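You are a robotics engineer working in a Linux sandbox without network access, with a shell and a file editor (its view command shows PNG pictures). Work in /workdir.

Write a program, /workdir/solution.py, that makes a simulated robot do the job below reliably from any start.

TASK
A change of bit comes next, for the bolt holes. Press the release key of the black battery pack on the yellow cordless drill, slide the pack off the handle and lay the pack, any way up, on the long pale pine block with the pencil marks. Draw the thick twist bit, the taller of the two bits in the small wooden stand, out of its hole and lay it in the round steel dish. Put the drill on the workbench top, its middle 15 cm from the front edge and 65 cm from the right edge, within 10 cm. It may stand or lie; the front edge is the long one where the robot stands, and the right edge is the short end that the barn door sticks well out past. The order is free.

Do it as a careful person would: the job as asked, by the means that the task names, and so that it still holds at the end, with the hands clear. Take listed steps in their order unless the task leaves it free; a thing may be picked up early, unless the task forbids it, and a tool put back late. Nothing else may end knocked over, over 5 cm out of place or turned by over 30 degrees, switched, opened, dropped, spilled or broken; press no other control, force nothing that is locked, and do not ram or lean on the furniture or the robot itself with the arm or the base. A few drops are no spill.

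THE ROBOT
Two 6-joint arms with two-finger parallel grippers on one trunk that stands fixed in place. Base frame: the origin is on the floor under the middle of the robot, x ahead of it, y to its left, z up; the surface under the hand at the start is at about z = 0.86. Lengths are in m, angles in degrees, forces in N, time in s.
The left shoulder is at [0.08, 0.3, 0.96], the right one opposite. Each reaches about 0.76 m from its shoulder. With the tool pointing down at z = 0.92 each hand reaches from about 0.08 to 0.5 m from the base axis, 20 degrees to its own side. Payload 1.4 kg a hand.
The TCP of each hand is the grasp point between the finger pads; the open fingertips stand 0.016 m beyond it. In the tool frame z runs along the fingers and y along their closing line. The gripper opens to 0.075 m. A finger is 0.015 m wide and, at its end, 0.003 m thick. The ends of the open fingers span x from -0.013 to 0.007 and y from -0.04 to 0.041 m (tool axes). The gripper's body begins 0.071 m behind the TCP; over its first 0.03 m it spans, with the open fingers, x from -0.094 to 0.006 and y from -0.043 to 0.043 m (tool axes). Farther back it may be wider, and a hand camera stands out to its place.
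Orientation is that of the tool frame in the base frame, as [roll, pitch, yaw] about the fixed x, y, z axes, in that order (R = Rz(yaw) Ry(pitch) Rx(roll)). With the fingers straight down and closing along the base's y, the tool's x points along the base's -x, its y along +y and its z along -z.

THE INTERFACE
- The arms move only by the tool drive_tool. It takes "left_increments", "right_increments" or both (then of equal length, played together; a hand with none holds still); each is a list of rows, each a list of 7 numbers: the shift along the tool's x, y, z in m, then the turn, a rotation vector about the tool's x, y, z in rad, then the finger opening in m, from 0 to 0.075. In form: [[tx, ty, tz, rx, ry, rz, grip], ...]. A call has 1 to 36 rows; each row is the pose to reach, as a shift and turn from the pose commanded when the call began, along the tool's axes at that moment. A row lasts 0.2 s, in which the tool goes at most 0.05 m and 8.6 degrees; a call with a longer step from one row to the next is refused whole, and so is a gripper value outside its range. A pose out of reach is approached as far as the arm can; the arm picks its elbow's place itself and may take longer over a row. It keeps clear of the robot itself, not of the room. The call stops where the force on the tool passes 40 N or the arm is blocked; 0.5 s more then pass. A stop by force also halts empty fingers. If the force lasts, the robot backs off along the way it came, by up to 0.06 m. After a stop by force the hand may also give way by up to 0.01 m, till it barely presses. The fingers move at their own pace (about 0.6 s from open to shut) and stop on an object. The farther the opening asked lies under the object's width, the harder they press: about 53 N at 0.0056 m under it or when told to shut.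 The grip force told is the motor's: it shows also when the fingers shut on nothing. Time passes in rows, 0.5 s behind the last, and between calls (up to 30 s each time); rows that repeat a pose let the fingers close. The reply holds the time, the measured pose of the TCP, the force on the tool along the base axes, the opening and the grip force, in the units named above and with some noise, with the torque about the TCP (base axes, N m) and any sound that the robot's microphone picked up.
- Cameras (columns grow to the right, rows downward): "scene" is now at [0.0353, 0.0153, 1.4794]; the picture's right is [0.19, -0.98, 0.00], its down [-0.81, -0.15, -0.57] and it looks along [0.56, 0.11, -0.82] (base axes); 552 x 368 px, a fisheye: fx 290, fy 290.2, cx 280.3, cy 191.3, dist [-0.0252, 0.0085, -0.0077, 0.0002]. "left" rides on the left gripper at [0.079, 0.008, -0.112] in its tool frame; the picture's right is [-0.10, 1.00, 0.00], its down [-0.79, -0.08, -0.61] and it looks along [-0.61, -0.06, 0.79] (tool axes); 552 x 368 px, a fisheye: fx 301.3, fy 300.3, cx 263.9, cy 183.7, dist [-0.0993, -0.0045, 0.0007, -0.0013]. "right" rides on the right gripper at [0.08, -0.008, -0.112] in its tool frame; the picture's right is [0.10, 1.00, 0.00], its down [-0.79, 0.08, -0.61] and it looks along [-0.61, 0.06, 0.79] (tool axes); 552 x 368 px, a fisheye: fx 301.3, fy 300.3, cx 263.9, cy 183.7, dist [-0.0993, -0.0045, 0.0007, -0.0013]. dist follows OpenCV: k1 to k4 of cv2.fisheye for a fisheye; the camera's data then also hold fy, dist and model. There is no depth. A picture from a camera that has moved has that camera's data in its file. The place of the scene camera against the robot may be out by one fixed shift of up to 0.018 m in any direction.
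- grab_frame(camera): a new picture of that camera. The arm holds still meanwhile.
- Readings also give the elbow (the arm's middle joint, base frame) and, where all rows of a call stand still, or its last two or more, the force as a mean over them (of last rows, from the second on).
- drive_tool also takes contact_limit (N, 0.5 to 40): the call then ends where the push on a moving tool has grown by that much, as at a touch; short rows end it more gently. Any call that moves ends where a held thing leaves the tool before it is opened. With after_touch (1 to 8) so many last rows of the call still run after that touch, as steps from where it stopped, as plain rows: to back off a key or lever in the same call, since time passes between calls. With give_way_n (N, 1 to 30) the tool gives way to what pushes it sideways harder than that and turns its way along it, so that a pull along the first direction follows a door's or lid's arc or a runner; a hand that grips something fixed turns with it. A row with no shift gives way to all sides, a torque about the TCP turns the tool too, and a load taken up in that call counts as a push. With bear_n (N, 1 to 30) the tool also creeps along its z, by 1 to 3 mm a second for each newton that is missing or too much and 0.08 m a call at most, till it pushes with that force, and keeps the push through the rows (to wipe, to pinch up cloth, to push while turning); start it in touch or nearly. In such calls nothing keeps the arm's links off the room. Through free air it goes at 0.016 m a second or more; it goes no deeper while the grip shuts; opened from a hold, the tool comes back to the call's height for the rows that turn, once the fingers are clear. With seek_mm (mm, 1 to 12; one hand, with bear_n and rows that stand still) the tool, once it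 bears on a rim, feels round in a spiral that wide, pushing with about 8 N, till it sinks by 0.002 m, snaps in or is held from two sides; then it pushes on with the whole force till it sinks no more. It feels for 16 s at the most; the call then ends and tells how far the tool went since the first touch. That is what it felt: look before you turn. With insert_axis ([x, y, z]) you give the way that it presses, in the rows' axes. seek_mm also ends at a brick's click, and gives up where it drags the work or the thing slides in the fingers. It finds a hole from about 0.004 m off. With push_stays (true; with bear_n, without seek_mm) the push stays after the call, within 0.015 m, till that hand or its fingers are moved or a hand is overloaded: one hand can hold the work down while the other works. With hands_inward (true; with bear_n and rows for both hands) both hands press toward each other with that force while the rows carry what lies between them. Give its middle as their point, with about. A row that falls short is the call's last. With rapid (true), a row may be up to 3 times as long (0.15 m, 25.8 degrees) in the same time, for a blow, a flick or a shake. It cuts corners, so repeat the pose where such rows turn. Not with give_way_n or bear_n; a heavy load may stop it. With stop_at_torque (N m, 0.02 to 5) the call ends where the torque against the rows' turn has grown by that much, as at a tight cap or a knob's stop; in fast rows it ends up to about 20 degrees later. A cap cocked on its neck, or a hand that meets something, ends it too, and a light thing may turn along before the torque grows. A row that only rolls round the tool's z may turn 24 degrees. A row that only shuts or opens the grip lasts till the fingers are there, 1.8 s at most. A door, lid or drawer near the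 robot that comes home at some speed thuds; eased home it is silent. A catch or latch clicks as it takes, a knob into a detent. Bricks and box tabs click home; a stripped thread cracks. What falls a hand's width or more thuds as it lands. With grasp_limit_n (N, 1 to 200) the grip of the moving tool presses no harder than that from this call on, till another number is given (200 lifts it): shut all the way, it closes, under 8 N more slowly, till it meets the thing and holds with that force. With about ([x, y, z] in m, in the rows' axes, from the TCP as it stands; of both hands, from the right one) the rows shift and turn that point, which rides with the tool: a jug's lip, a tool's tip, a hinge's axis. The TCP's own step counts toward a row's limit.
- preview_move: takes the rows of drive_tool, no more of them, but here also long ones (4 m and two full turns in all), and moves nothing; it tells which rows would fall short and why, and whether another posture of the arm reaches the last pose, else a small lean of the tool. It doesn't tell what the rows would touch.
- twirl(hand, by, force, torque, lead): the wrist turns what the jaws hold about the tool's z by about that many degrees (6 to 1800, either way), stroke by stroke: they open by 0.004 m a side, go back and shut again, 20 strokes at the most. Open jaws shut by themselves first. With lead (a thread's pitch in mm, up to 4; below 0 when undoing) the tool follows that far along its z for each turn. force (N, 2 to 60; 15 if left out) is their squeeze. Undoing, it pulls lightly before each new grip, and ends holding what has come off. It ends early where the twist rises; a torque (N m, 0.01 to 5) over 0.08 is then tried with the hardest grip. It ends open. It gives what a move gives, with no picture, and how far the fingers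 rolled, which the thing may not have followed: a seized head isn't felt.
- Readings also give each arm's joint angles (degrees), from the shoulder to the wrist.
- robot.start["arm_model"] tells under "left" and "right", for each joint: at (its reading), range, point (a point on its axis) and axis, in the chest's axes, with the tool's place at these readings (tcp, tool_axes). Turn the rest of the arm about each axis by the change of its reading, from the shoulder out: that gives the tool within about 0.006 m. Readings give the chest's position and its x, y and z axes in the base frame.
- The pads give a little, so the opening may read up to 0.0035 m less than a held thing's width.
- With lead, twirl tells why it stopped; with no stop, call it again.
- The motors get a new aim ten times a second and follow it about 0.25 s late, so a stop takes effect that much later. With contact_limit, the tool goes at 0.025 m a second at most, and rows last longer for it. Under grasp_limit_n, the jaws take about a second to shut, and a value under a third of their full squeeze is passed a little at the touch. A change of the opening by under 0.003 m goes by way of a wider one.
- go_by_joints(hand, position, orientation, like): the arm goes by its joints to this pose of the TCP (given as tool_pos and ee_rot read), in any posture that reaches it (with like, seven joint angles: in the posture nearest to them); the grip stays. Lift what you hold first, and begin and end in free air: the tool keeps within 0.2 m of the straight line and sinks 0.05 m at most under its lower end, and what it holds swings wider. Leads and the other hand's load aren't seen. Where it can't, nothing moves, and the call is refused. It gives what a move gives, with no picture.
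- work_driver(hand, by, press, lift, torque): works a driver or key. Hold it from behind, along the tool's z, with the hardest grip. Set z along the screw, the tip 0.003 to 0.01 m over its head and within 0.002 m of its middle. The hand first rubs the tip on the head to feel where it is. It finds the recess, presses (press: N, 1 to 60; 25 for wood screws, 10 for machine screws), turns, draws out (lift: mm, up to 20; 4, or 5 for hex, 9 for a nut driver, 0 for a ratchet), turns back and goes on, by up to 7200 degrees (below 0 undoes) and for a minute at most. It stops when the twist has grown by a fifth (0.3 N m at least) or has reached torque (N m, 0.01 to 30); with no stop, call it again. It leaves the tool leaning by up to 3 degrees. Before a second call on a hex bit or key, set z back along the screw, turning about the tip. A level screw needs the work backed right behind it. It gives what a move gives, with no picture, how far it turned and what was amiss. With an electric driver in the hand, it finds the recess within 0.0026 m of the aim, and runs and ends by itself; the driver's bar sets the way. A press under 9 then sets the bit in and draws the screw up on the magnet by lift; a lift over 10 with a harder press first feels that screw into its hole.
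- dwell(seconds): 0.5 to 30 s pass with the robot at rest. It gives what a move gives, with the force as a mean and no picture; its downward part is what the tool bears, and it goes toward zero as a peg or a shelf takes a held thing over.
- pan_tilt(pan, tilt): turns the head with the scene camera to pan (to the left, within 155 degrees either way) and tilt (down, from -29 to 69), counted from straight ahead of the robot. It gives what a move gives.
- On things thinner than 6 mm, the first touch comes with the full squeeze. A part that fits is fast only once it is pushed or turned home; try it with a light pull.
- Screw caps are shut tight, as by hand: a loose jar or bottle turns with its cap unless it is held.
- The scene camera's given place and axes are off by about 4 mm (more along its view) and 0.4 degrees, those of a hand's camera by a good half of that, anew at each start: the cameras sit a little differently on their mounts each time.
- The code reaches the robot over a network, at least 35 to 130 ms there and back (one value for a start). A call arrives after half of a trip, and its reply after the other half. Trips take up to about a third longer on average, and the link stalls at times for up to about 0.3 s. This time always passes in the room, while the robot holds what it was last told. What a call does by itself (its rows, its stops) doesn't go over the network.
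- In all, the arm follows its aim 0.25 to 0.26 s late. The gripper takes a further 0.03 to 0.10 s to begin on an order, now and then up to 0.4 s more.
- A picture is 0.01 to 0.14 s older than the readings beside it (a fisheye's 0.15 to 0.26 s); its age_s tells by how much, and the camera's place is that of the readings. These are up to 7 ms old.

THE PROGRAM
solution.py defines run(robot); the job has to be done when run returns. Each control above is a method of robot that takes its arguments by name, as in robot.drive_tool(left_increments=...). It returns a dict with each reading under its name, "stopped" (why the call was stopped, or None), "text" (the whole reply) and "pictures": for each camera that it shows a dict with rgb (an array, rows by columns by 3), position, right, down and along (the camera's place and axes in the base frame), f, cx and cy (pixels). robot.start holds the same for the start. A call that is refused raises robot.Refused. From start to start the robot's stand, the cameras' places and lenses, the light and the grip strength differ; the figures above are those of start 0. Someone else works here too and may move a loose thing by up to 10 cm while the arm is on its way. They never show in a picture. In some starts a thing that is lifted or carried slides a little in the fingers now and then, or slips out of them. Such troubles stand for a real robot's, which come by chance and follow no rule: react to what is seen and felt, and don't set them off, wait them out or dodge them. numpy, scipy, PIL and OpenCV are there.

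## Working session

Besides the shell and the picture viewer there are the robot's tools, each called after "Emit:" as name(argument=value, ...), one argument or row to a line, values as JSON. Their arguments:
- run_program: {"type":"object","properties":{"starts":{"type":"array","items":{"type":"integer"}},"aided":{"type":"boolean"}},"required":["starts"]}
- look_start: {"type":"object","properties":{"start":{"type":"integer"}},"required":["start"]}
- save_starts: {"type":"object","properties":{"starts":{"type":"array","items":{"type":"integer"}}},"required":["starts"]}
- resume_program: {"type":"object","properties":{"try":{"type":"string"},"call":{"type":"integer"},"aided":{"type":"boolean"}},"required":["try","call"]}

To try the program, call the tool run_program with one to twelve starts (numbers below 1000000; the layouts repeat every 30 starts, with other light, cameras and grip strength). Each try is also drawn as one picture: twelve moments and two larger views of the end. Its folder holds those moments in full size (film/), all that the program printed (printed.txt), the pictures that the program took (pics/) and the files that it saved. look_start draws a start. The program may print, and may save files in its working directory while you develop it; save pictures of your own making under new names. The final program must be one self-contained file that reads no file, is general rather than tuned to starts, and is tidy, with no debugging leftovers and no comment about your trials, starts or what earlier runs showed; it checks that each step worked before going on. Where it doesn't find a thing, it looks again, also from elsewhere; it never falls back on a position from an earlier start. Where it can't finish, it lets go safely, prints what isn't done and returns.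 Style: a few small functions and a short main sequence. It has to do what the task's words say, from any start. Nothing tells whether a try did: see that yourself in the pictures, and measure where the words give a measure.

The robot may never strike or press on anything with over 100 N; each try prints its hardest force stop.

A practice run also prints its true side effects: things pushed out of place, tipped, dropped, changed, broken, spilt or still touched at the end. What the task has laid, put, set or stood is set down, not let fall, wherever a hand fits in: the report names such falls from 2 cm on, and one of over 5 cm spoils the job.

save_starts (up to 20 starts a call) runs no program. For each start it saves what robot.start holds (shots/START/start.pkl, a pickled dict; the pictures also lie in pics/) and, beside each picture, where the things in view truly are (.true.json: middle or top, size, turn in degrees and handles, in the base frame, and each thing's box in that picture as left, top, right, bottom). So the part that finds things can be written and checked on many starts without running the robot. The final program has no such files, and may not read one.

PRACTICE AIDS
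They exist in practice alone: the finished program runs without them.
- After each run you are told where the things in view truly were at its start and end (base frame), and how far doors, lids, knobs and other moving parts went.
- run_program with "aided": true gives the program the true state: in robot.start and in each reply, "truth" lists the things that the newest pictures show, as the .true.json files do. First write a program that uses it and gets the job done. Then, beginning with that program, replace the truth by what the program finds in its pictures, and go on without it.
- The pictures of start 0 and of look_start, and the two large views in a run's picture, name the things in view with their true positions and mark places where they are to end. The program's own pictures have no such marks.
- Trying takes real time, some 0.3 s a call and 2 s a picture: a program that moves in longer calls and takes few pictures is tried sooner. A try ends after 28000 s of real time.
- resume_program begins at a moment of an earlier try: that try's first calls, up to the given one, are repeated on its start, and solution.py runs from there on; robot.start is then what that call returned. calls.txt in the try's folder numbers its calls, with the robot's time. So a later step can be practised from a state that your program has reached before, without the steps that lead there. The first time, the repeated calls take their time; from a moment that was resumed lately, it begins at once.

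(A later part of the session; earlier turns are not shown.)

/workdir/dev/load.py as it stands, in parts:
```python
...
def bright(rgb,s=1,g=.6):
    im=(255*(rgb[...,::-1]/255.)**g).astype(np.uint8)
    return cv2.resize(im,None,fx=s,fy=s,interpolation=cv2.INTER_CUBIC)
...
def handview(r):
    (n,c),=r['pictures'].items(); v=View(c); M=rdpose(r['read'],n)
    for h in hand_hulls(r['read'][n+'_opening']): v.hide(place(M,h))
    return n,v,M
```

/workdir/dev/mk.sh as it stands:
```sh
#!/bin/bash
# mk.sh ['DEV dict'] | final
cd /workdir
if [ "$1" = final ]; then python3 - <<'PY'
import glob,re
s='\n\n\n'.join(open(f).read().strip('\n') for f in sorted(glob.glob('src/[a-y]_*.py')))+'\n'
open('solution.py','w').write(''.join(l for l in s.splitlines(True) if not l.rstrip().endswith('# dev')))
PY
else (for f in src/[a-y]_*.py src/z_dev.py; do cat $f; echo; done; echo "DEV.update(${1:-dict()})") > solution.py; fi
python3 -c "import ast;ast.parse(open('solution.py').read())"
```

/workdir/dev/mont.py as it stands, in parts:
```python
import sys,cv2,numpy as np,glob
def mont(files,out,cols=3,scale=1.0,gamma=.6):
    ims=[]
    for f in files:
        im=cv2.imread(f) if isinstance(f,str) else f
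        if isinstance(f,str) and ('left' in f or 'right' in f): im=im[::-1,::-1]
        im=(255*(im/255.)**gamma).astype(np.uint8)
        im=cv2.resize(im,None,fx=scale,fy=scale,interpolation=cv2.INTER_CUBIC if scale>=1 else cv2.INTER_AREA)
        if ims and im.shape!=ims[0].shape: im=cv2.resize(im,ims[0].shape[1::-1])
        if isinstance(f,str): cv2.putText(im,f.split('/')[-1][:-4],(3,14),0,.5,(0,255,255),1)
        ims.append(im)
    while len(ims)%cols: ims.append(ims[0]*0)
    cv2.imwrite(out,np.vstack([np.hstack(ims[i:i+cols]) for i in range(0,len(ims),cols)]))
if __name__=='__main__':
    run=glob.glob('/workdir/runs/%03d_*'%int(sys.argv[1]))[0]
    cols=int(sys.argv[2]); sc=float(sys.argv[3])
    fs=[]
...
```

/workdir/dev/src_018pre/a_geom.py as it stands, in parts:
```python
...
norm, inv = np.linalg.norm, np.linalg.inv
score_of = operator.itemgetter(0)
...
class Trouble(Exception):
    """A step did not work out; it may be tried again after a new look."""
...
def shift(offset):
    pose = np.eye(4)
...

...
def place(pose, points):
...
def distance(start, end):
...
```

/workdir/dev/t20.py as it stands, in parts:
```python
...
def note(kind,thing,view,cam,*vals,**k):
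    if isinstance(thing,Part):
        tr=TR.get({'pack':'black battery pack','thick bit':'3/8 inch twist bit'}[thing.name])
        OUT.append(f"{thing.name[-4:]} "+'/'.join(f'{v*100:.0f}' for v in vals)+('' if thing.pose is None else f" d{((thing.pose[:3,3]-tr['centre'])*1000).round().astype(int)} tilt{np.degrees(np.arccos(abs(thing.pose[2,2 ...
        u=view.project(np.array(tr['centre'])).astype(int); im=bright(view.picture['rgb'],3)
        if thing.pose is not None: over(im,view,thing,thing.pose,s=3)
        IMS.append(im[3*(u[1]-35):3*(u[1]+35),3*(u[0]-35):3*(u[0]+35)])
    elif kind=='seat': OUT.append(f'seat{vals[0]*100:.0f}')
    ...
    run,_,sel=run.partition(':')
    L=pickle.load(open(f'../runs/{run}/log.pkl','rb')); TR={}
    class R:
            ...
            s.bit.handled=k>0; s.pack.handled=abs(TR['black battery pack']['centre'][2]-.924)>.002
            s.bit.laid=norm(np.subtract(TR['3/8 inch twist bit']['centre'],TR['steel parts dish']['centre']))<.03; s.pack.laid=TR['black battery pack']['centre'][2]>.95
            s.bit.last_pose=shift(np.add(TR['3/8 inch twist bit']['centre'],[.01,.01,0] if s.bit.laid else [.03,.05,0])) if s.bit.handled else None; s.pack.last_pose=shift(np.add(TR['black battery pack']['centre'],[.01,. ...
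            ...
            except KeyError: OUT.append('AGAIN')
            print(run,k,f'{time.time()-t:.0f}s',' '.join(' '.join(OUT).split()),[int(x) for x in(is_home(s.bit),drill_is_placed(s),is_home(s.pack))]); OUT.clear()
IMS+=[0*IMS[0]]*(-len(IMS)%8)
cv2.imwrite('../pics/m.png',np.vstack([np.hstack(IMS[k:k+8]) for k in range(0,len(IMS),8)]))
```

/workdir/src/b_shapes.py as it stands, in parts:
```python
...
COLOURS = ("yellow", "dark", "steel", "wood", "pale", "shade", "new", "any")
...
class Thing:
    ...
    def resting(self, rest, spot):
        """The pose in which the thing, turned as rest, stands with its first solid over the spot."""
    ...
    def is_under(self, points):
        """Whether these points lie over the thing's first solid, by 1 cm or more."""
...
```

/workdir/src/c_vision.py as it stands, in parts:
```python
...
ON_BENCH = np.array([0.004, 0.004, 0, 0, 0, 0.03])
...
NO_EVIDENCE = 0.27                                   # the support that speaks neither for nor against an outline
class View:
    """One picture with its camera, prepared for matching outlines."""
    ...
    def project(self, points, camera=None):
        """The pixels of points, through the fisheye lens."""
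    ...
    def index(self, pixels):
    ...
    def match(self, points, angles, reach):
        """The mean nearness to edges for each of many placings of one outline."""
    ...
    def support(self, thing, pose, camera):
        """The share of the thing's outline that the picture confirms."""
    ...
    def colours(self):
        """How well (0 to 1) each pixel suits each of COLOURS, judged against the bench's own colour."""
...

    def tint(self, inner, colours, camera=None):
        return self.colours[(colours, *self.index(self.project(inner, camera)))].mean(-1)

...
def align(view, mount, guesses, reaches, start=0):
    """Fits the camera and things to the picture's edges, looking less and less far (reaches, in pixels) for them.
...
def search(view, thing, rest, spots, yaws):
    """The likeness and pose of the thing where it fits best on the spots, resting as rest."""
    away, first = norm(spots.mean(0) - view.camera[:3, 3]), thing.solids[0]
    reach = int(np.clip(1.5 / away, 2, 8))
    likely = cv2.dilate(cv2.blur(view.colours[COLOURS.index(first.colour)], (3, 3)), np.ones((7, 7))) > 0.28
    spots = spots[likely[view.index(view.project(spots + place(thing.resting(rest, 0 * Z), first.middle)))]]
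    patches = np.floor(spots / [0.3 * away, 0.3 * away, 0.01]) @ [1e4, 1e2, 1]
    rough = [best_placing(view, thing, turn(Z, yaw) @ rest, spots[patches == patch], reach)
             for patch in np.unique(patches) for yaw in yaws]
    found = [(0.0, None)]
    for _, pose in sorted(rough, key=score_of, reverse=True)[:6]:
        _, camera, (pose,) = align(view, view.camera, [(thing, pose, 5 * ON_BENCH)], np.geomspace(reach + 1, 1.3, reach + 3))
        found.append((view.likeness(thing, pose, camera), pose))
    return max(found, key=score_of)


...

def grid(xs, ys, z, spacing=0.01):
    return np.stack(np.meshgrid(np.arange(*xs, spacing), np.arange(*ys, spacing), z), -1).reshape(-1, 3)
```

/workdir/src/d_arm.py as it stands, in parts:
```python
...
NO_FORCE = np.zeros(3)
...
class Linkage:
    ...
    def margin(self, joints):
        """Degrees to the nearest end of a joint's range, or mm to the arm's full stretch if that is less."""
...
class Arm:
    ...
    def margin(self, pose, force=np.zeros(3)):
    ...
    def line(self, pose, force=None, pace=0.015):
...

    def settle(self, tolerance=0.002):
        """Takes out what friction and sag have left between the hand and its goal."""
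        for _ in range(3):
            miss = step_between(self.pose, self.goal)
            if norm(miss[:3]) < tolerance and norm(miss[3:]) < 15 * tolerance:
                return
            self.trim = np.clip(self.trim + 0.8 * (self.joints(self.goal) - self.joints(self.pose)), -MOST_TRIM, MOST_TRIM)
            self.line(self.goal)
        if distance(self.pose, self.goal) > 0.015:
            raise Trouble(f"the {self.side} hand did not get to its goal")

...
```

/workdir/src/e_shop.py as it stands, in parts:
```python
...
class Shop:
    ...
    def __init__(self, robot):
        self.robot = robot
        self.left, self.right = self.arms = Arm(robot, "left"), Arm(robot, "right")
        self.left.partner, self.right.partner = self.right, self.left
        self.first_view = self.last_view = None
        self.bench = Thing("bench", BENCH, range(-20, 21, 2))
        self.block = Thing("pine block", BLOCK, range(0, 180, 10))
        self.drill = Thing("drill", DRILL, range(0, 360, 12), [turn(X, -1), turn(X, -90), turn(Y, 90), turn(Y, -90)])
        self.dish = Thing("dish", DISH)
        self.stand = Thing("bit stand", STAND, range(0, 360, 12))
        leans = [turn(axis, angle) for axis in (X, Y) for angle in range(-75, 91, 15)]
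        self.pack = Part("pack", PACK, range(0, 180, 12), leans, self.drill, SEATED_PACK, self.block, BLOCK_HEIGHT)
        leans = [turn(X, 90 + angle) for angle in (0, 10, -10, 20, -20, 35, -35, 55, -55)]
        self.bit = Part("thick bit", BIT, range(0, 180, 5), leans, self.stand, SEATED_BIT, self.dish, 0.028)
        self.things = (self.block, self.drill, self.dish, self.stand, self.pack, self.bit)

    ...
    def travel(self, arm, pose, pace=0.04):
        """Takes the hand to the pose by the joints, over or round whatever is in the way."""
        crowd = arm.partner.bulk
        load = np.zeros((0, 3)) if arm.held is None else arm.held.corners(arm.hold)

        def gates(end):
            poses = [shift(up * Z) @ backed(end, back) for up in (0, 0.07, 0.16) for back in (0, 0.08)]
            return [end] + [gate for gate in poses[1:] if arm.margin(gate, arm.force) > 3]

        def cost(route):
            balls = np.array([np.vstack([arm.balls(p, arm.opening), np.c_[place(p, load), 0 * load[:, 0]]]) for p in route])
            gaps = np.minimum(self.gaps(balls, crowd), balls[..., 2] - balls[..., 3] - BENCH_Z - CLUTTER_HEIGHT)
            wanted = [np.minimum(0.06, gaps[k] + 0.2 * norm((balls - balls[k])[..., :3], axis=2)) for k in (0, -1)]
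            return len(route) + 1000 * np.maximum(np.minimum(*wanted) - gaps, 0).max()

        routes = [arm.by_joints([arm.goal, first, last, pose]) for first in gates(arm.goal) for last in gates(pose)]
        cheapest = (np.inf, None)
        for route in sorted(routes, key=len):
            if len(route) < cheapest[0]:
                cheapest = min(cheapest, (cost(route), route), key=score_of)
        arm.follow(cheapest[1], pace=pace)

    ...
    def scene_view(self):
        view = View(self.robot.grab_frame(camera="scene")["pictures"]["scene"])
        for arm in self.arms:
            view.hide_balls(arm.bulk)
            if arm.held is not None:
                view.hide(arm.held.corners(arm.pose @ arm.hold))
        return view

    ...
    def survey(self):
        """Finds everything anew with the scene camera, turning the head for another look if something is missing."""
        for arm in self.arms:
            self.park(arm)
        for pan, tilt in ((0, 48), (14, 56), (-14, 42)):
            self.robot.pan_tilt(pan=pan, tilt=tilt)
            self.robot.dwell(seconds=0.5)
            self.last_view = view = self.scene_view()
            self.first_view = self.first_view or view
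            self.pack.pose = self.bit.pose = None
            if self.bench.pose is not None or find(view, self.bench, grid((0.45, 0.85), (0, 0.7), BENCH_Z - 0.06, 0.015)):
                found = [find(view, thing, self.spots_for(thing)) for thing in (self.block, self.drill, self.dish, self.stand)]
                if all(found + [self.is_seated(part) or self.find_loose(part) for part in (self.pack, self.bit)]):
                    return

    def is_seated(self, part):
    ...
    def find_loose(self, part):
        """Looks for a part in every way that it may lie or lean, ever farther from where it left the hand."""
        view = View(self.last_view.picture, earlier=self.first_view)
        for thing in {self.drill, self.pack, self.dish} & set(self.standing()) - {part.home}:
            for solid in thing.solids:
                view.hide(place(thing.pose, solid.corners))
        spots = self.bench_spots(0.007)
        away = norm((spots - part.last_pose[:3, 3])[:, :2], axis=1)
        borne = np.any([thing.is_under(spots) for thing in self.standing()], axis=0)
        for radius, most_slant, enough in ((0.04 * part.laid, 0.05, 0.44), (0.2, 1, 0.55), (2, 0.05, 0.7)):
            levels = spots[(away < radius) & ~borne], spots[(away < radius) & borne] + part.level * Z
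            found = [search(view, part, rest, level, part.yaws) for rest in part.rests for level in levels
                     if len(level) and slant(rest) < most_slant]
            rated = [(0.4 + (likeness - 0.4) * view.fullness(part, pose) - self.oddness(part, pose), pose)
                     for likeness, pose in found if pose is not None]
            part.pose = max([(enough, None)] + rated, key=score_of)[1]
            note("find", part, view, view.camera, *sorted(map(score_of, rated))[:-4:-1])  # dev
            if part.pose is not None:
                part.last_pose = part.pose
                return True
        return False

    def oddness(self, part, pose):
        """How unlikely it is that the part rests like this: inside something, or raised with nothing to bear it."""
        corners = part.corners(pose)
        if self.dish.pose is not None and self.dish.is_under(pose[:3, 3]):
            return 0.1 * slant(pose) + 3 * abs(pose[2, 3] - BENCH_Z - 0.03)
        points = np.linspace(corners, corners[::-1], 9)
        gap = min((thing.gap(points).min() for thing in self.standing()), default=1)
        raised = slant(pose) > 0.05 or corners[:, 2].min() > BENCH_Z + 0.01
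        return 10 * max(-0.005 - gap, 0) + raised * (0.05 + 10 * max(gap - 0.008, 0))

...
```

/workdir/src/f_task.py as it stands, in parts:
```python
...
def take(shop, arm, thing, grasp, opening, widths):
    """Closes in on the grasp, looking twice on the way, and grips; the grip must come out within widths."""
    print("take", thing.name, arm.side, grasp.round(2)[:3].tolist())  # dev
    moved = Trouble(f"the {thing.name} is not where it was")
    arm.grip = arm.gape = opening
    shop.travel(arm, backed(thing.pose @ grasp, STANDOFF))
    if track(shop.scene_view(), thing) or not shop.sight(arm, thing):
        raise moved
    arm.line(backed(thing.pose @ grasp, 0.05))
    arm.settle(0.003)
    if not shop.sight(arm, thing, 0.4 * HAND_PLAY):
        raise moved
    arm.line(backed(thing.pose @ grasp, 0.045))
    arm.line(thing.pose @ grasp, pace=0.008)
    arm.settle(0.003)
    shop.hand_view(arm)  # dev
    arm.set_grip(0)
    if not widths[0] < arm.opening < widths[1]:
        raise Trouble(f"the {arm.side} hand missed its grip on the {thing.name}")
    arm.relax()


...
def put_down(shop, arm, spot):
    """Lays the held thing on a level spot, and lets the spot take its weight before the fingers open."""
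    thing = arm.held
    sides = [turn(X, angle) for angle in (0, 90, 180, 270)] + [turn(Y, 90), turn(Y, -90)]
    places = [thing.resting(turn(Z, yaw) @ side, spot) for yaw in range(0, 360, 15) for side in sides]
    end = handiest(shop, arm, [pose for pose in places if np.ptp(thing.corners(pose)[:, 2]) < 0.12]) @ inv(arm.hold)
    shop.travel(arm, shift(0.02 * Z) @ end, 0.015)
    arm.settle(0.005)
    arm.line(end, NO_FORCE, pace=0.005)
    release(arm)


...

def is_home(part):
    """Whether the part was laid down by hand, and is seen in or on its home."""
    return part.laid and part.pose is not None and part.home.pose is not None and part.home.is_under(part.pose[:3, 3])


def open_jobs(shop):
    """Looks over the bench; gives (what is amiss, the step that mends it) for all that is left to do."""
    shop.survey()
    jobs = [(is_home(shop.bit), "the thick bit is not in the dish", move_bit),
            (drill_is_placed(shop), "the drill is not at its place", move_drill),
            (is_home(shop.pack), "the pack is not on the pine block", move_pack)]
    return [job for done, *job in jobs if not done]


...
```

View /workdir/runs/018_start7/film.png

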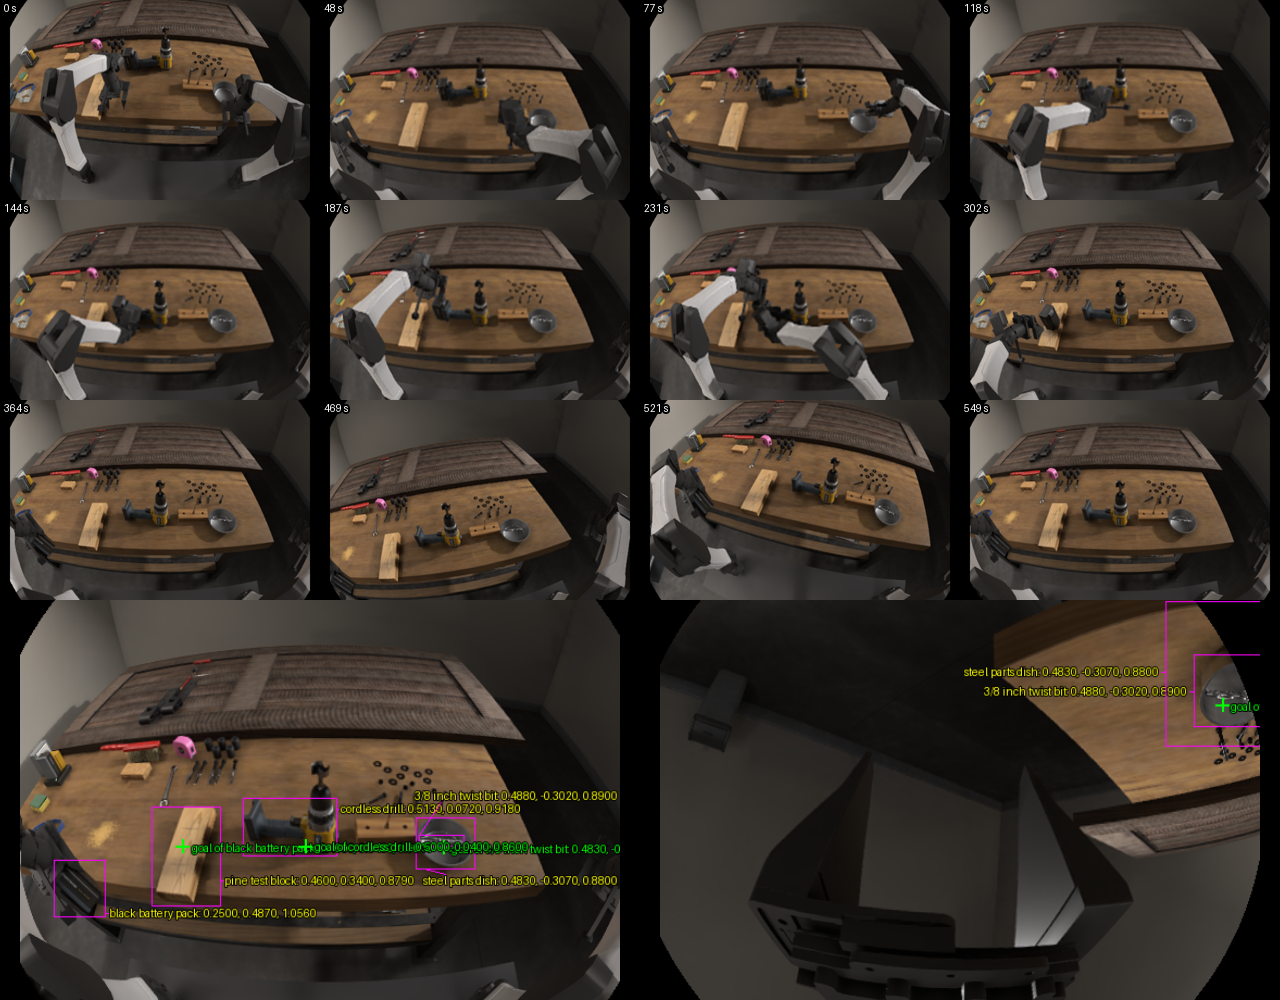

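```bash
cd /workdir; for s in 6 7 11 23 9 10; do echo "== $s"; grep "find \|track " runs/018_start$s/trace.txt | head -29 | sed 's/\b0\.\([0-9]\)/.\1/g; s/  */ /g; s/\[ /[/g' | awk '{$1="";print}' | sed 's/\] \[[^]]*\]/]/; s/find //; s/pine //; s/bit stand/stand/; s/ .86 *\]/]/' | tr '\n' ';'; echo; done
```

```text
== 6
 bench [.41 -.551] .93; block [.519 .393] 1.11; drill [.73 .128 .859] .74; dish [.544 -.249] .94; stand [.591 -.105] .80; track stand [.591 -.105] .46 .43 .11; block [.519 .393] 1.11; drill [.731 .128 .859] .74; dish [.546 -.247] .96; stand [.589 -.105] .91; thick bit [.548 -.271 .893] .65; track drill [.731 .128 .859] .56 .61 .00; block [.518 .392] .95; drill [.547 .125 .858] .79; dish [.546 -.247] .95; stand [.589 -.106] .89; thick bit [.552 -.233 .893] .63 .39; track drill [.547 .125 .858] .75 .76 .00; track drill [.548 .123 .858] .65 .67 .00; track block [.518 .392] .71 .74 .03; block [.518 .393] .78; drill [.551 .125 .858] .71; dish [.546 -.247] .94; stand [.589 -.106] .91; pack [.514 .394 .954] .83 .83 .78; thick bit [.556 -.232 .893] .65;
== 7
 bench [.343 -.599] .96; block [.454 .345] 1.12; drill [.662 .081 .859] .78; dish [.477 -.293] .94; stand [.524 -.151] .79; track stand [.524 -.151] .41 .42 .11; block [.454 .345] 1.12; drill [.663 .081 .859] .78; dish [.477 -.291] .93; stand [.523 -.151] .94; thick bit [.482 -.287 .893] .79; track drill [.663 .081 .859] .64 .64 .00; block [.454 .344] .88; drill [.504 .077 .859] .81; dish [.475 -.291] .93; stand [.523 -.151] .91; thick bit [.483 -.287 .893] .79; track drill [.504 .077 .859] .78 .79 .00; track drill [.507 .075 .859] .67 .68 .00; track block [.454 .344] .66 .75 .03; block [.753 -.521] .62; drill [.506 .075 .859] .74; dish [.475 -.291] .92; stand [.523 -.151] .91; pack [.472 .359 .916] .98 .98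 .72; thick bit [.482 -.295 .893] .84; track pack [.472 .359 .916] .97 .97 .00; block [.455 .344] .99; drill [.506 .075 .859] .75;
== 11
 bench [.414 -.619] .95; block [.516 .335] 1.14; drill [.732 .071 .859] .79; dish [.547 -.309] .95; stand [.593 -.163] .82; track stand [.593 -.163] .42 .41 .11; block [.515 .335] 1.15; drill [.731 .071 .859] .79; dish [.547 -.307] .97; stand [.592 -.165] .89; thick bit .43; thick bit .52 .48 .46; thick bit .57 .38; block [.517 .337] 1.12; drill [.732 .072 .859] .77; dish [.546 -.305] .92; stand [.592 -.163] .90; thick bit [.549 -.295 .893] .57; track drill [.732 .072 .859] .59 .61 .00; block [.517 .335] .97; drill [.528 .058 .859] .79; dish [.546 -.307] .98; stand [.591 -.164] .91; thick bit [.549 -.298 .893] .58; track drill [.528 .058 .859] .75 .75 .00; track drill [.531 .058 .859] .67 .72 .00; track block [.517 .335] .75 .78 .01; block [.514 .335] .76; drill [.528 .055 .859] .74;
== 23
 bench [.292 -.721] .97; block [.397 .232] 1.09; drill [.607 -.03 .859] .79; dish [.423 -.411] 1.06; stand [.47 -.265] .78; track stand [.47 -.265] .43 .44 .12; block [.397 .232] 1.09; drill [.607 -.03 .859] .80; dish [.423 -.41] 1.04; stand [.468 -.267] .85; thick bit [.428 -.386 .893] .67; track drill [.607 -.03 .859] .64 .64 .00; block [.398 .232] .96; drill [.445 -.052 .861] .83; dish [.422 -.41] 1.04; stand [.467 -.267] .88; thick bit [.43 -.359 .893] .70 .67; track drill [.445 -.052 .861] .81 .81 .00; track drill [.446 -.053 .861] .71 .77 .00; track block [.398 .232] .85 .86 .01; block [.383 .232] .82; drill [.448 -.052 .861] .79; dish [.423 -.41] 1.01; stand [.467 -.267] .87; pack [.392 .232 .955] .87 .87 .65; thick bit [.43 -.359 .893] .68 .67;
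== 9
 bench [.395 -.583] .94; block [.507 .376] 1.13; drill [.719 .108 .859] .73; dish [.529 -.272] .96; stand [.577 -.126] .78; track stand [.577 -.126] .43 .43 .12; block [.514 .377] 1.13; drill [.719 .108 .859] .73; dish [.53 -.272] .96; stand [.576 -.128] .86; thick bit [.528 -.271 .893] .47; track drill [.719 .108 .859] .60 .63 .00; block [.505 .377] .95; drill [.53 .09 .859] .79; dish [.531 -.272] .97; stand [.576 -.128] .85; thick bit [.528 -.27 .893] .47; track drill [.53 .09 .859] .75 .75 .00; track drill [.533 .093 .859] .62 .67 .01; track block [.505 .377] .71 .76 .01; block [.505 .377] .79; drill [.53 .088 .859] .72; dish [.53 -.273] .95; stand [.576 -.128] .84; pack [.498 .366 .955] .89 .89 .75; thick bit [.528 -.271 .893] .46;
== 10
 bench [.343 -.607] .96; block [.449 .339] 1.15; drill [.66 .076 .859] .76; dish [.475 -.299] .97; stand [.521 -.156] .77; track stand [.521 -.156] .42 .39 .09; block [.449 .339] 1.14; drill [.659 .076 .859] .75; dish [.477 -.298] .97; stand [.521 -.156] .89; thick bit [.478 -.279 .893] .63; track drill [.659 .076 .859] .72 .73 .00; block [.449 .338] .96; drill [.505 .05 .858] .79; dish [.476 -.297] .97; stand [.52 -.156] .86; thick bit [.478 -.28 .893] .63; track drill [.505 .05 .858] .77 .77 .00; track drill [.509 .053 .858] .59 .71 .01; track block [.449 .338] .71 .79 .01; block [.472 .34] .74; drill [.509 .049 .858] .74; dish [.475 -.298] .96; stand [.52 -.156] .86; pack [.444 .333 .954] .86 .86 .70; thick bit [.478 -.281 .893] .60;
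```

```bash
cd /workdir/dev; cat > t28.py <<'E'
from load import *
rows=[]
for run in ['018_start9','018_start11','018_start23','018_start10','018_start6','018_start7']:
    L=pickle.load(open(f'../runs/{run}/log.pkl','rb')); pt=False; P=[]; TR={}; last=None
    for e in L[1:]:
        for t in (e.get('rep') or {}).get('truth') or []: TR[t['name']]=t
        if e.get('call')=='pan_tilt': pt=True
        if e.get('call')=='grab_frame':
            if pt: pt=False; P.append(e['rep']['pictures']['scene'])
            elif len(P)==1: last=e['rep']['pictures']
    v0=View(P[0]); v=View(P[1],earlier=v0); u=v.project(np.array(TR['steel parts dish']['centre'])).astype(int)
    c=lambda im:cv2.resize(im[u[1]-30:u[1]+30,u[0]-35:u[0]+35],None,fx=3.5,fy=3.5,interpolation=cv2.INTER_CUBIC)
    new=np.uint8(255*v.colours[COLOURS.index('new')])
    rows.append(np.vstack([c(bright(P[0]['rgb'])),c(bright(P[1]['rgb'])),c(np.dstack([new]*3)),cv2.resize(bright(last['right']['rgb'])[::-1,::-1][:,90:-90],(245,240))]))
cv2.imwrite('../pics/m.png',np.hstack(rows))
E
python3 t28.py
```

```text
(no output)
```

View /workdir/pics/m.png

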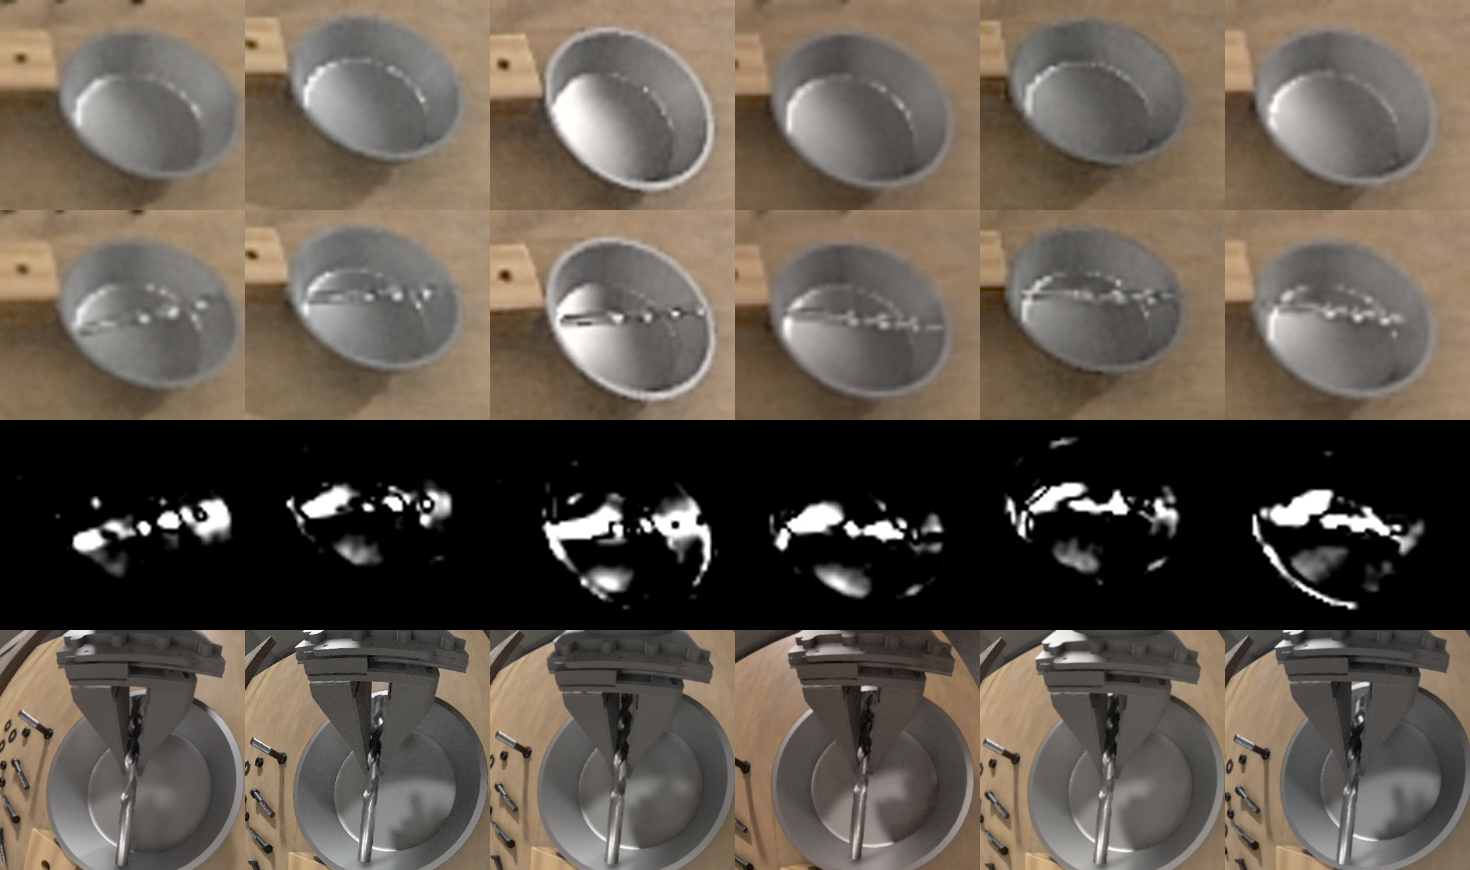

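```bash
cd /workdir/dev; cat > t29.py <<'E'
from load import *
for run in sorted(glob.glob('../runs/01[5-9]_*')):
    L=pickle.load(open(f'{run}/log.pkl','rb')); TR={}; o=[]; b0=None
    for e in L[1:]:
        for t in (e.get('rep') or {}).get('truth') or []: TR[t['name']]=t
        if e.get('call')=='grab_frame': pic=e['rep']['pictures']
        if e.get('note')=='find' and e['thing']=='dish' and e['pose'] is not None:
            v=View(pic['scene']); g=grid((-.05,.051),(-.05,.051),.03,.002); g=g[norm(g[:,:2],axis=1)<.04]
            s=np.sqrt(norm(v.slopes[v.index(v.project(place(e['pose'],g)))],axis=1)); b=np.array([s.mean(),np.quantile(s,.75)]); b0=b if b0 is None else b0
            ind=norm(np.subtract(TR['3/8 inch twist bit']['centre'],TR['steel parts dish']['centre']))<.03
            o.append(('*' if ind else '')+'%.2f/%.2f'%tuple(b/b0))
    print(run[8:],*o[1:7])
E
python3 t29.py
```

```text
015_start1 *1.15/1.19 *1.16/1.21 *1.14/1.21 *1.15/1.22 *1.13/1.16 *1.15/1.17
015_start3 *1.29/1.38 *1.30/1.40 *1.32/1.43 *1.32/1.42 *1.30/1.37 *1.30/1.43
016_start1 *1.11/1.20 *1.09/1.15 *1.12/1.18
016_start2 0.99/1.01 1.00/1.01 1.00/1.01 1.00/1.04 1.00/1.00 0.99/1.01
016_start3 *1.27/1.38 *1.28/1.39 *1.29/1.37
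016_start4 *1.19/1.23 *1.21/1.23 *1.19/1.21 *1.18/1.20
017_start2 1.01/1.02 1.01/1.02 1.01/1.00 1.00/0.97 1.00/1.00 0.99/1.01
017_start4
017_start5 0.99/1.05 0.99/1.04 0.99/1.01 1.00/1.04
018_start10 *1.24/1.28 *1.24/1.25 *1.22/1.24
018_start11 *1.22/1.12 *1.33/1.34 *1.25/1.29 *1.25/1.27
018_start23 *1.16/1.08 *1.17/1.13 *1.15/1.11
018_start6 *1.38/1.48 *1.36/1.46 *1.39/1.51
018_start7 *1.49/1.50 *1.46/1.49 *1.48/1.50 *1.46/1.48 *1.43/1.34 *1.37/1.38
018_start9 *1.39/1.43 *1.39/1.46 *1.39/1.41
```

```bash
cd /workdir/dev; cat > t29.py <<'E'
from load import *
for run in sorted(glob.glob('../runs/01[5-9]_*')):
    L=pickle.load(open(f'{run}/log.pkl','rb')); TR={}; o=[]; b0=None
    for e in L[1:]:
        for t in (e.get('rep') or {}).get('truth') or []: TR[t['name']]=t
        if e.get('call')=='grab_frame': pic=e['rep']['pictures']
        if e.get('note')=='find' and e['thing']=='dish' and e['pose'] is not None:
            v=View(pic['scene']); g=grid((-.035,.036),(-.035,.036),.03,.002)
            px=v.project(place(e['pose'],g)).reshape(36,36,2)
            s=cv2.remap(np.sqrt(norm(v.slopes,axis=2)/v.grain),px,None,cv2.INTER_LINEAR); b0=s if b0 is None else b0
            ind=norm(np.subtract(TR['3/8 inch twist bit']['centre'],TR['steel parts dish']['centre']))<.03
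            o.append(('*' if ind else '')+'%.0f/%.0f'%(100*(s>cv2.dilate(b0,np.ones((5,5)))+1).mean(),100*(s>1.3*cv2.dilate(b0,np.ones((5,5)))+.3).mean()))
    print(run[8:],*o[1:7])
E
python3 t29.py
```

```text
015_start1 *16/13 *15/13 *14/12 *14/12 *14/12 *14/12
015_start3 *19/17 *20/17 *18/15 *20/16 *19/16 *19/17
016_start1 *15/12 *12/10 *13/11
016_start2 0/0 0/0 0/0 0/0 0/0 0/0
016_start3 *20/18 *20/18 *20/18
016_start4 *15/13 *14/12 *14/11 *13/11
017_start2 0/0 0/0 0/0 0/0 1/0 1/0
017_start4
017_start5 0/0 0/0 0/0 0/0
018_start10 *21/17 *19/16 *19/17
018_start11 *15/12 *18/15 *17/15 *17/15
018_start23 *15/11 *14/11 *13/10
018_start6 *21/20 *20/19 *20/19
018_start7 *24/22 *23/21 *24/22 *22/21 *21/19 *24/22
018_start9 *18/17 *18/16 *17/16
```

```bash
cd /workdir; python3 - <<'E'
p='src/c_vision.py'; s=open(p).read()
a=s.index('    found = [(0.0, None)]\n    for _, pose in sorted(rough'); b=s.index('def grid(')
s=s[:a]+'''    polished = [polish(view, thing, pose, reach + 1) for _, pose in sorted(rough, key=score_of, reverse=True)[:6]]
    return max(polished, key=score_of, default=(0.0, None))


def polish(view, thing, pose, reach):
    """The likeness and pose of the thing, once it is drawn to the edges within reach pixels."""
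    _, camera, (pose,) = align(view, view.camera, [(thing, pose, 5 * ON_BENCH)], np.geomspace(reach, 1.3, reach + 2))
    return view.likeness(thing, pose, camera), pose


def search_nearby(view, thing):
    """The likeness and pose of the thing at its known place, or at one nearby where it fits clearly better."""
    rest = shift(-thing.pose[:3, 3]) @ thing.pose
    spots = grid((-0.12, 0.125), (-0.12, 0.125), 0)
    spots = spots[norm(spots, axis=1) < 0.125] + thing.pose[:3, 3] - thing.resting(rest, 0 * Z)[:3, 3]
    here = polish(view, thing, thing.pose, 3)
    elsewhere = search(view, thing, rest, spots, range(-40, 41, 10) if len(thing.yaws) > 1 else [0])
    return elsewhere if score_of(elsewhere) > score_of(here) + 0.06 else here


def find(view, thing, spots):
    """Sets the thing's pose from the scene picture, looking first near its last place; tells whether it was found."""
    found = [(0.5, None)] + ([] if thing.pose is None else [search_nearby(view, thing)])
    for rest in thing.rests:
        if max(map(score_of, found)) < 0.64:
            likeness, pose = search(view, thing, rest, spots, thing.yaws)
            if pose is not None and view.support(thing, pose, view.camera) > NO_EVIDENCE:
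                found.append((likeness - 0.1 * (rest is not thing.rests[0] or thing.pose is not None), pose))
    thing.pose = max(found, key=score_of)[1]
    note("find", thing, view, view.camera, max(found, key=score_of)[0])  # dev
    return thing.pose is not None


def track(view, thing):
    """Follows the thing if it is seen to have been moved; tells whether it has."""
    likeness, pose = search_nearby(view, thing)
    note("track", thing, view, view.camera, view.likeness(thing, thing.pose, view.camera), likeness, distance(pose, thing.pose))  # dev
    if distance(pose, thing.pose) > 0.02 and likeness > max(view.likeness(thing, thing.pose, view.camera) + 0.12, 0.55):
        thing.pose = pose
    return thing.pose is pose


'''+s[b:]
s=s.replace('''    def tint(self''','''    def roughness(self, points):
        """How strong the edges are at these points, in units of the grain."""
        return np.sqrt(norm(self.slopes[self.index(self.project(points))], axis=-1) / self.grain)

    def tint(self''')
open(p,'w').write(s)

p='src/e_shop.py'; s=open(p).read()
s=s.replace('''                if all(found + [self.is_seated(part) or self.find_loose(part) for part in (self.pack, self.bit)]):
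                    return
''','''                found.append(self.is_seated(self.pack) or self.find_loose(self.pack))
                found.append(self.bit_is_home() or self.is_seated(self.bit) or self.find_loose(self.bit))
                if all(found):
                    return

    def bit_is_home(self):
        """Whether the bit was laid down by hand, and the dish shows edges that it did not have when it was empty."""
        if self.dish.pose is None:
            return False
        inside = place(self.dish.pose, grid((-0.035, 0.036), (-0.035, 0.036), self.bit.level, 0.002))
        roughness = self.last_view.roughness(inside.reshape(36, 36, 3))
        if self.bit.last_pose is None:
            self.empty_dish = cv2.dilate(roughness, np.ones((5, 5)))
        print("dish filled", (roughness > self.empty_dish + 1).mean().round(2))  # dev
        return self.bit.laid and (roughness > self.empty_dish + 1).mean() > 0.05

    def pack_is_home(self):
        """Whether the pack was laid down by hand, and is seen on the block."""
        pack, block = self.pack, self.block
        return pack.laid and pack.pose is not None and block.pose is not None and block.is_under(pack.pose[:3, 3])
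''')
s=s.replace("        self.first_view = self.last_view = None\n","        self.first_view = self.last_view = self.empty_dish = None\n")
s=s.replace('''        crowd = arm.partner.bulk
        load =''','''        if arm.margin(pose) < 0:
            raise Trouble(f"a pose is out of the {arm.side} hand's reach")
        crowd = arm.partner.bulk
        load =''')
s=s.replace("((0.04 * part.laid, 0.05, 0.44), (0.2, 1, 0.55), (2, 0.05, 0.7))","((0.05 * part.laid, 0.05, 0.6), (0.2, 1, 0.55), (2, 0.05, 0.7))")
open(p,'w').write(s)

p='src/f_task.py'; s=open(p).read()
a=s.index('def is_home'); b=s.index('def open_jobs')
s=s[:a]+s[b:]
s=s.replace("is_home(shop.bit)","shop.bit_is_home()").replace("is_home(shop.pack)","shop.pack_is_home()")
s=s.replace('''    arm.settle(0.005)
    arm.line(end, NO_FORCE''','''    arm.settle(0.005, np.inf)
    arm.line(end, NO_FORCE''')
open(p,'w').write(s)
p='src/d_arm.py'; s=open(p).read()
s=s.replace("def settle(self, tolerance=0.002):","def settle(self, tolerance=0.003, most=0.015):").replace("self.goal) > 0.015:","self.goal) > most:")
open(p,'w').write(s)
p='dev/t20.py'; s=open(p).read()
s=s.replace("is_home(s.bit)","s.bit_is_home()").replace("is_home(s.pack)","s.pack_is_home()")
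open(p,'w').write(s)
E
sed -i 's/arm.settle(0.003)/arm.settle()/' src/f_task.py
cd dev; python3 t20.py 018_start7:1,2,3 016_start3:1,3 | tr '\n' ';'; cd ..; dev/mk.sh
cat > dev/sum.sh <<'E'
#!/bin/bash
# sum.sh RUN : scores of finds/tracks/sights per start
for d in /workdir/runs/$(printf %03d $1)_start*; do python3 - $d <<'P'
import sys,re,collections
D=collections.defaultdict(list); ev=[]
for l in open(sys.argv[1]+'/trace.txt'):
    m=re.match(r'\[\d+\] (\w+) ([a-z ]+?) (?:\[.*?\] \[.*?\] )?\s*([\d.]+)(?: ([\d.]+) ([\d.]+))?',l)
    if m:
        k=m[1][:2]+'.'+m[2].split()[-1]
        D[k].append(float(m[3]) if m[1]!='track' else (float(m[4])-float(m[3]))*(float(m[5])>.02))
    if l.startswith('dish filled'): D['fill'].append(float(l.split()[-1]))
    if l.startswith('best'): D['best'].append(float(l.split()[-1])/100)
    if '!' in l and not re.search(r"! \['heard: (click|pop)'\]",l): ev.append(l.split()[0]+' '+l[l.index('!'):].strip()[:90])
print(sys.argv[1].split('start')[1],*(f"{k}={100*(max(v) if k[:2] in('tr','se') or k=='fill' else min(v)):.0f}" for k,v in D.items() if k not in('fi.bench','fi.dish')),*ev)
P
done
E
chmod +x dev/sum.sh; dev/sum.sh 18
```

```text
dish filled 0.0;dish filled 0.0;018_start7 0 8s  [0, 0, 0];dish filled 0.23;dish filled 0.23;018_start7 1 3s  [1, 0, 0];dish filled 0.23;dish filled 0.23;018_start7 2 4s  [1, 1, 0];dish filled 0.22;dish filled 0.22;018_start7 3 14s seat16 pack 79/79/66 d[-6 6 1] tilt0/1 [1, 1, 1];dish filled 0.0;dish filled 0.0;016_start3 0 7s  [0, 0, 0];dish filled 0.19;dish filled 0.19;016_start3 1 1s  [1, 0, 0];dish filled 0.19;dish filled 0.19;016_start3 3 14s seat21 pack 87/87/83 d[ 27 30 -37] tilt0/1 [1, 1, 1];10 fi.block=74 fi.drill=74 fi.stand=77 best=-13 tr.stand=-3 si.stand=42 si.dish=56 se.stand=17 fi.bit=60 tr.drill=0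 si.drill=31 tr.block=0 se.drill=14 fi.pack=86
11 fi.block=76 fi.drill=74 fi.stand=82 best=-12 tr.stand=-1 si.stand=45 si.dish=51 se.stand=9 fi.bit=43 tr.drill=0 si.drill=30 tr.block=0 se.drill=16 fi.pack=89
23 fi.block=82 fi.drill=79 fi.stand=78 best=-14 tr.stand=1 si.stand=48 si.dish=51 se.stand=10 fi.bit=67 tr.drill=0 si.drill=34 tr.block=0 se.drill=18 fi.pack=87
6 fi.block=78 fi.drill=71 fi.stand=80 best=-14 tr.stand=-3 si.stand=45 si.dish=52 se.stand=20 fi.bit=63 tr.drill=0 si.drill=34 tr.block=3 se.drill=18 fi.pack=83
7 fi.block=62 fi.drill=71 fi.stand=79 best=-inf tr.stand=1 si.stand=44 si.dish=50 se.stand=16 fi.bit=73 tr.drill=0 si.drill=34 tr.block=9 se.drill=17 fi.pack=32 tr.pack=0 si.pack=35 #158 ! ['left hand out of reach, approached as far as the arm can: row 27 (row 27: the arm is s
9 fi.block=79 fi.drill=72 fi.stand=78 best=-14 tr.stand=0 si.stand=48 si.dish=52 se.stand=15 fi.bit=46 tr.drill=0 si.drill=34 tr.block=0 se.drill=17 fi.pack=89
```

```bash
cd /workdir; sed -i 's/return 10 \* max(-0.005 - gap, 0)/return 25 * max(-0.006 - gap, 0)/' src/e_shop.py; dev/mk.sh
```

```text
(no output)
```

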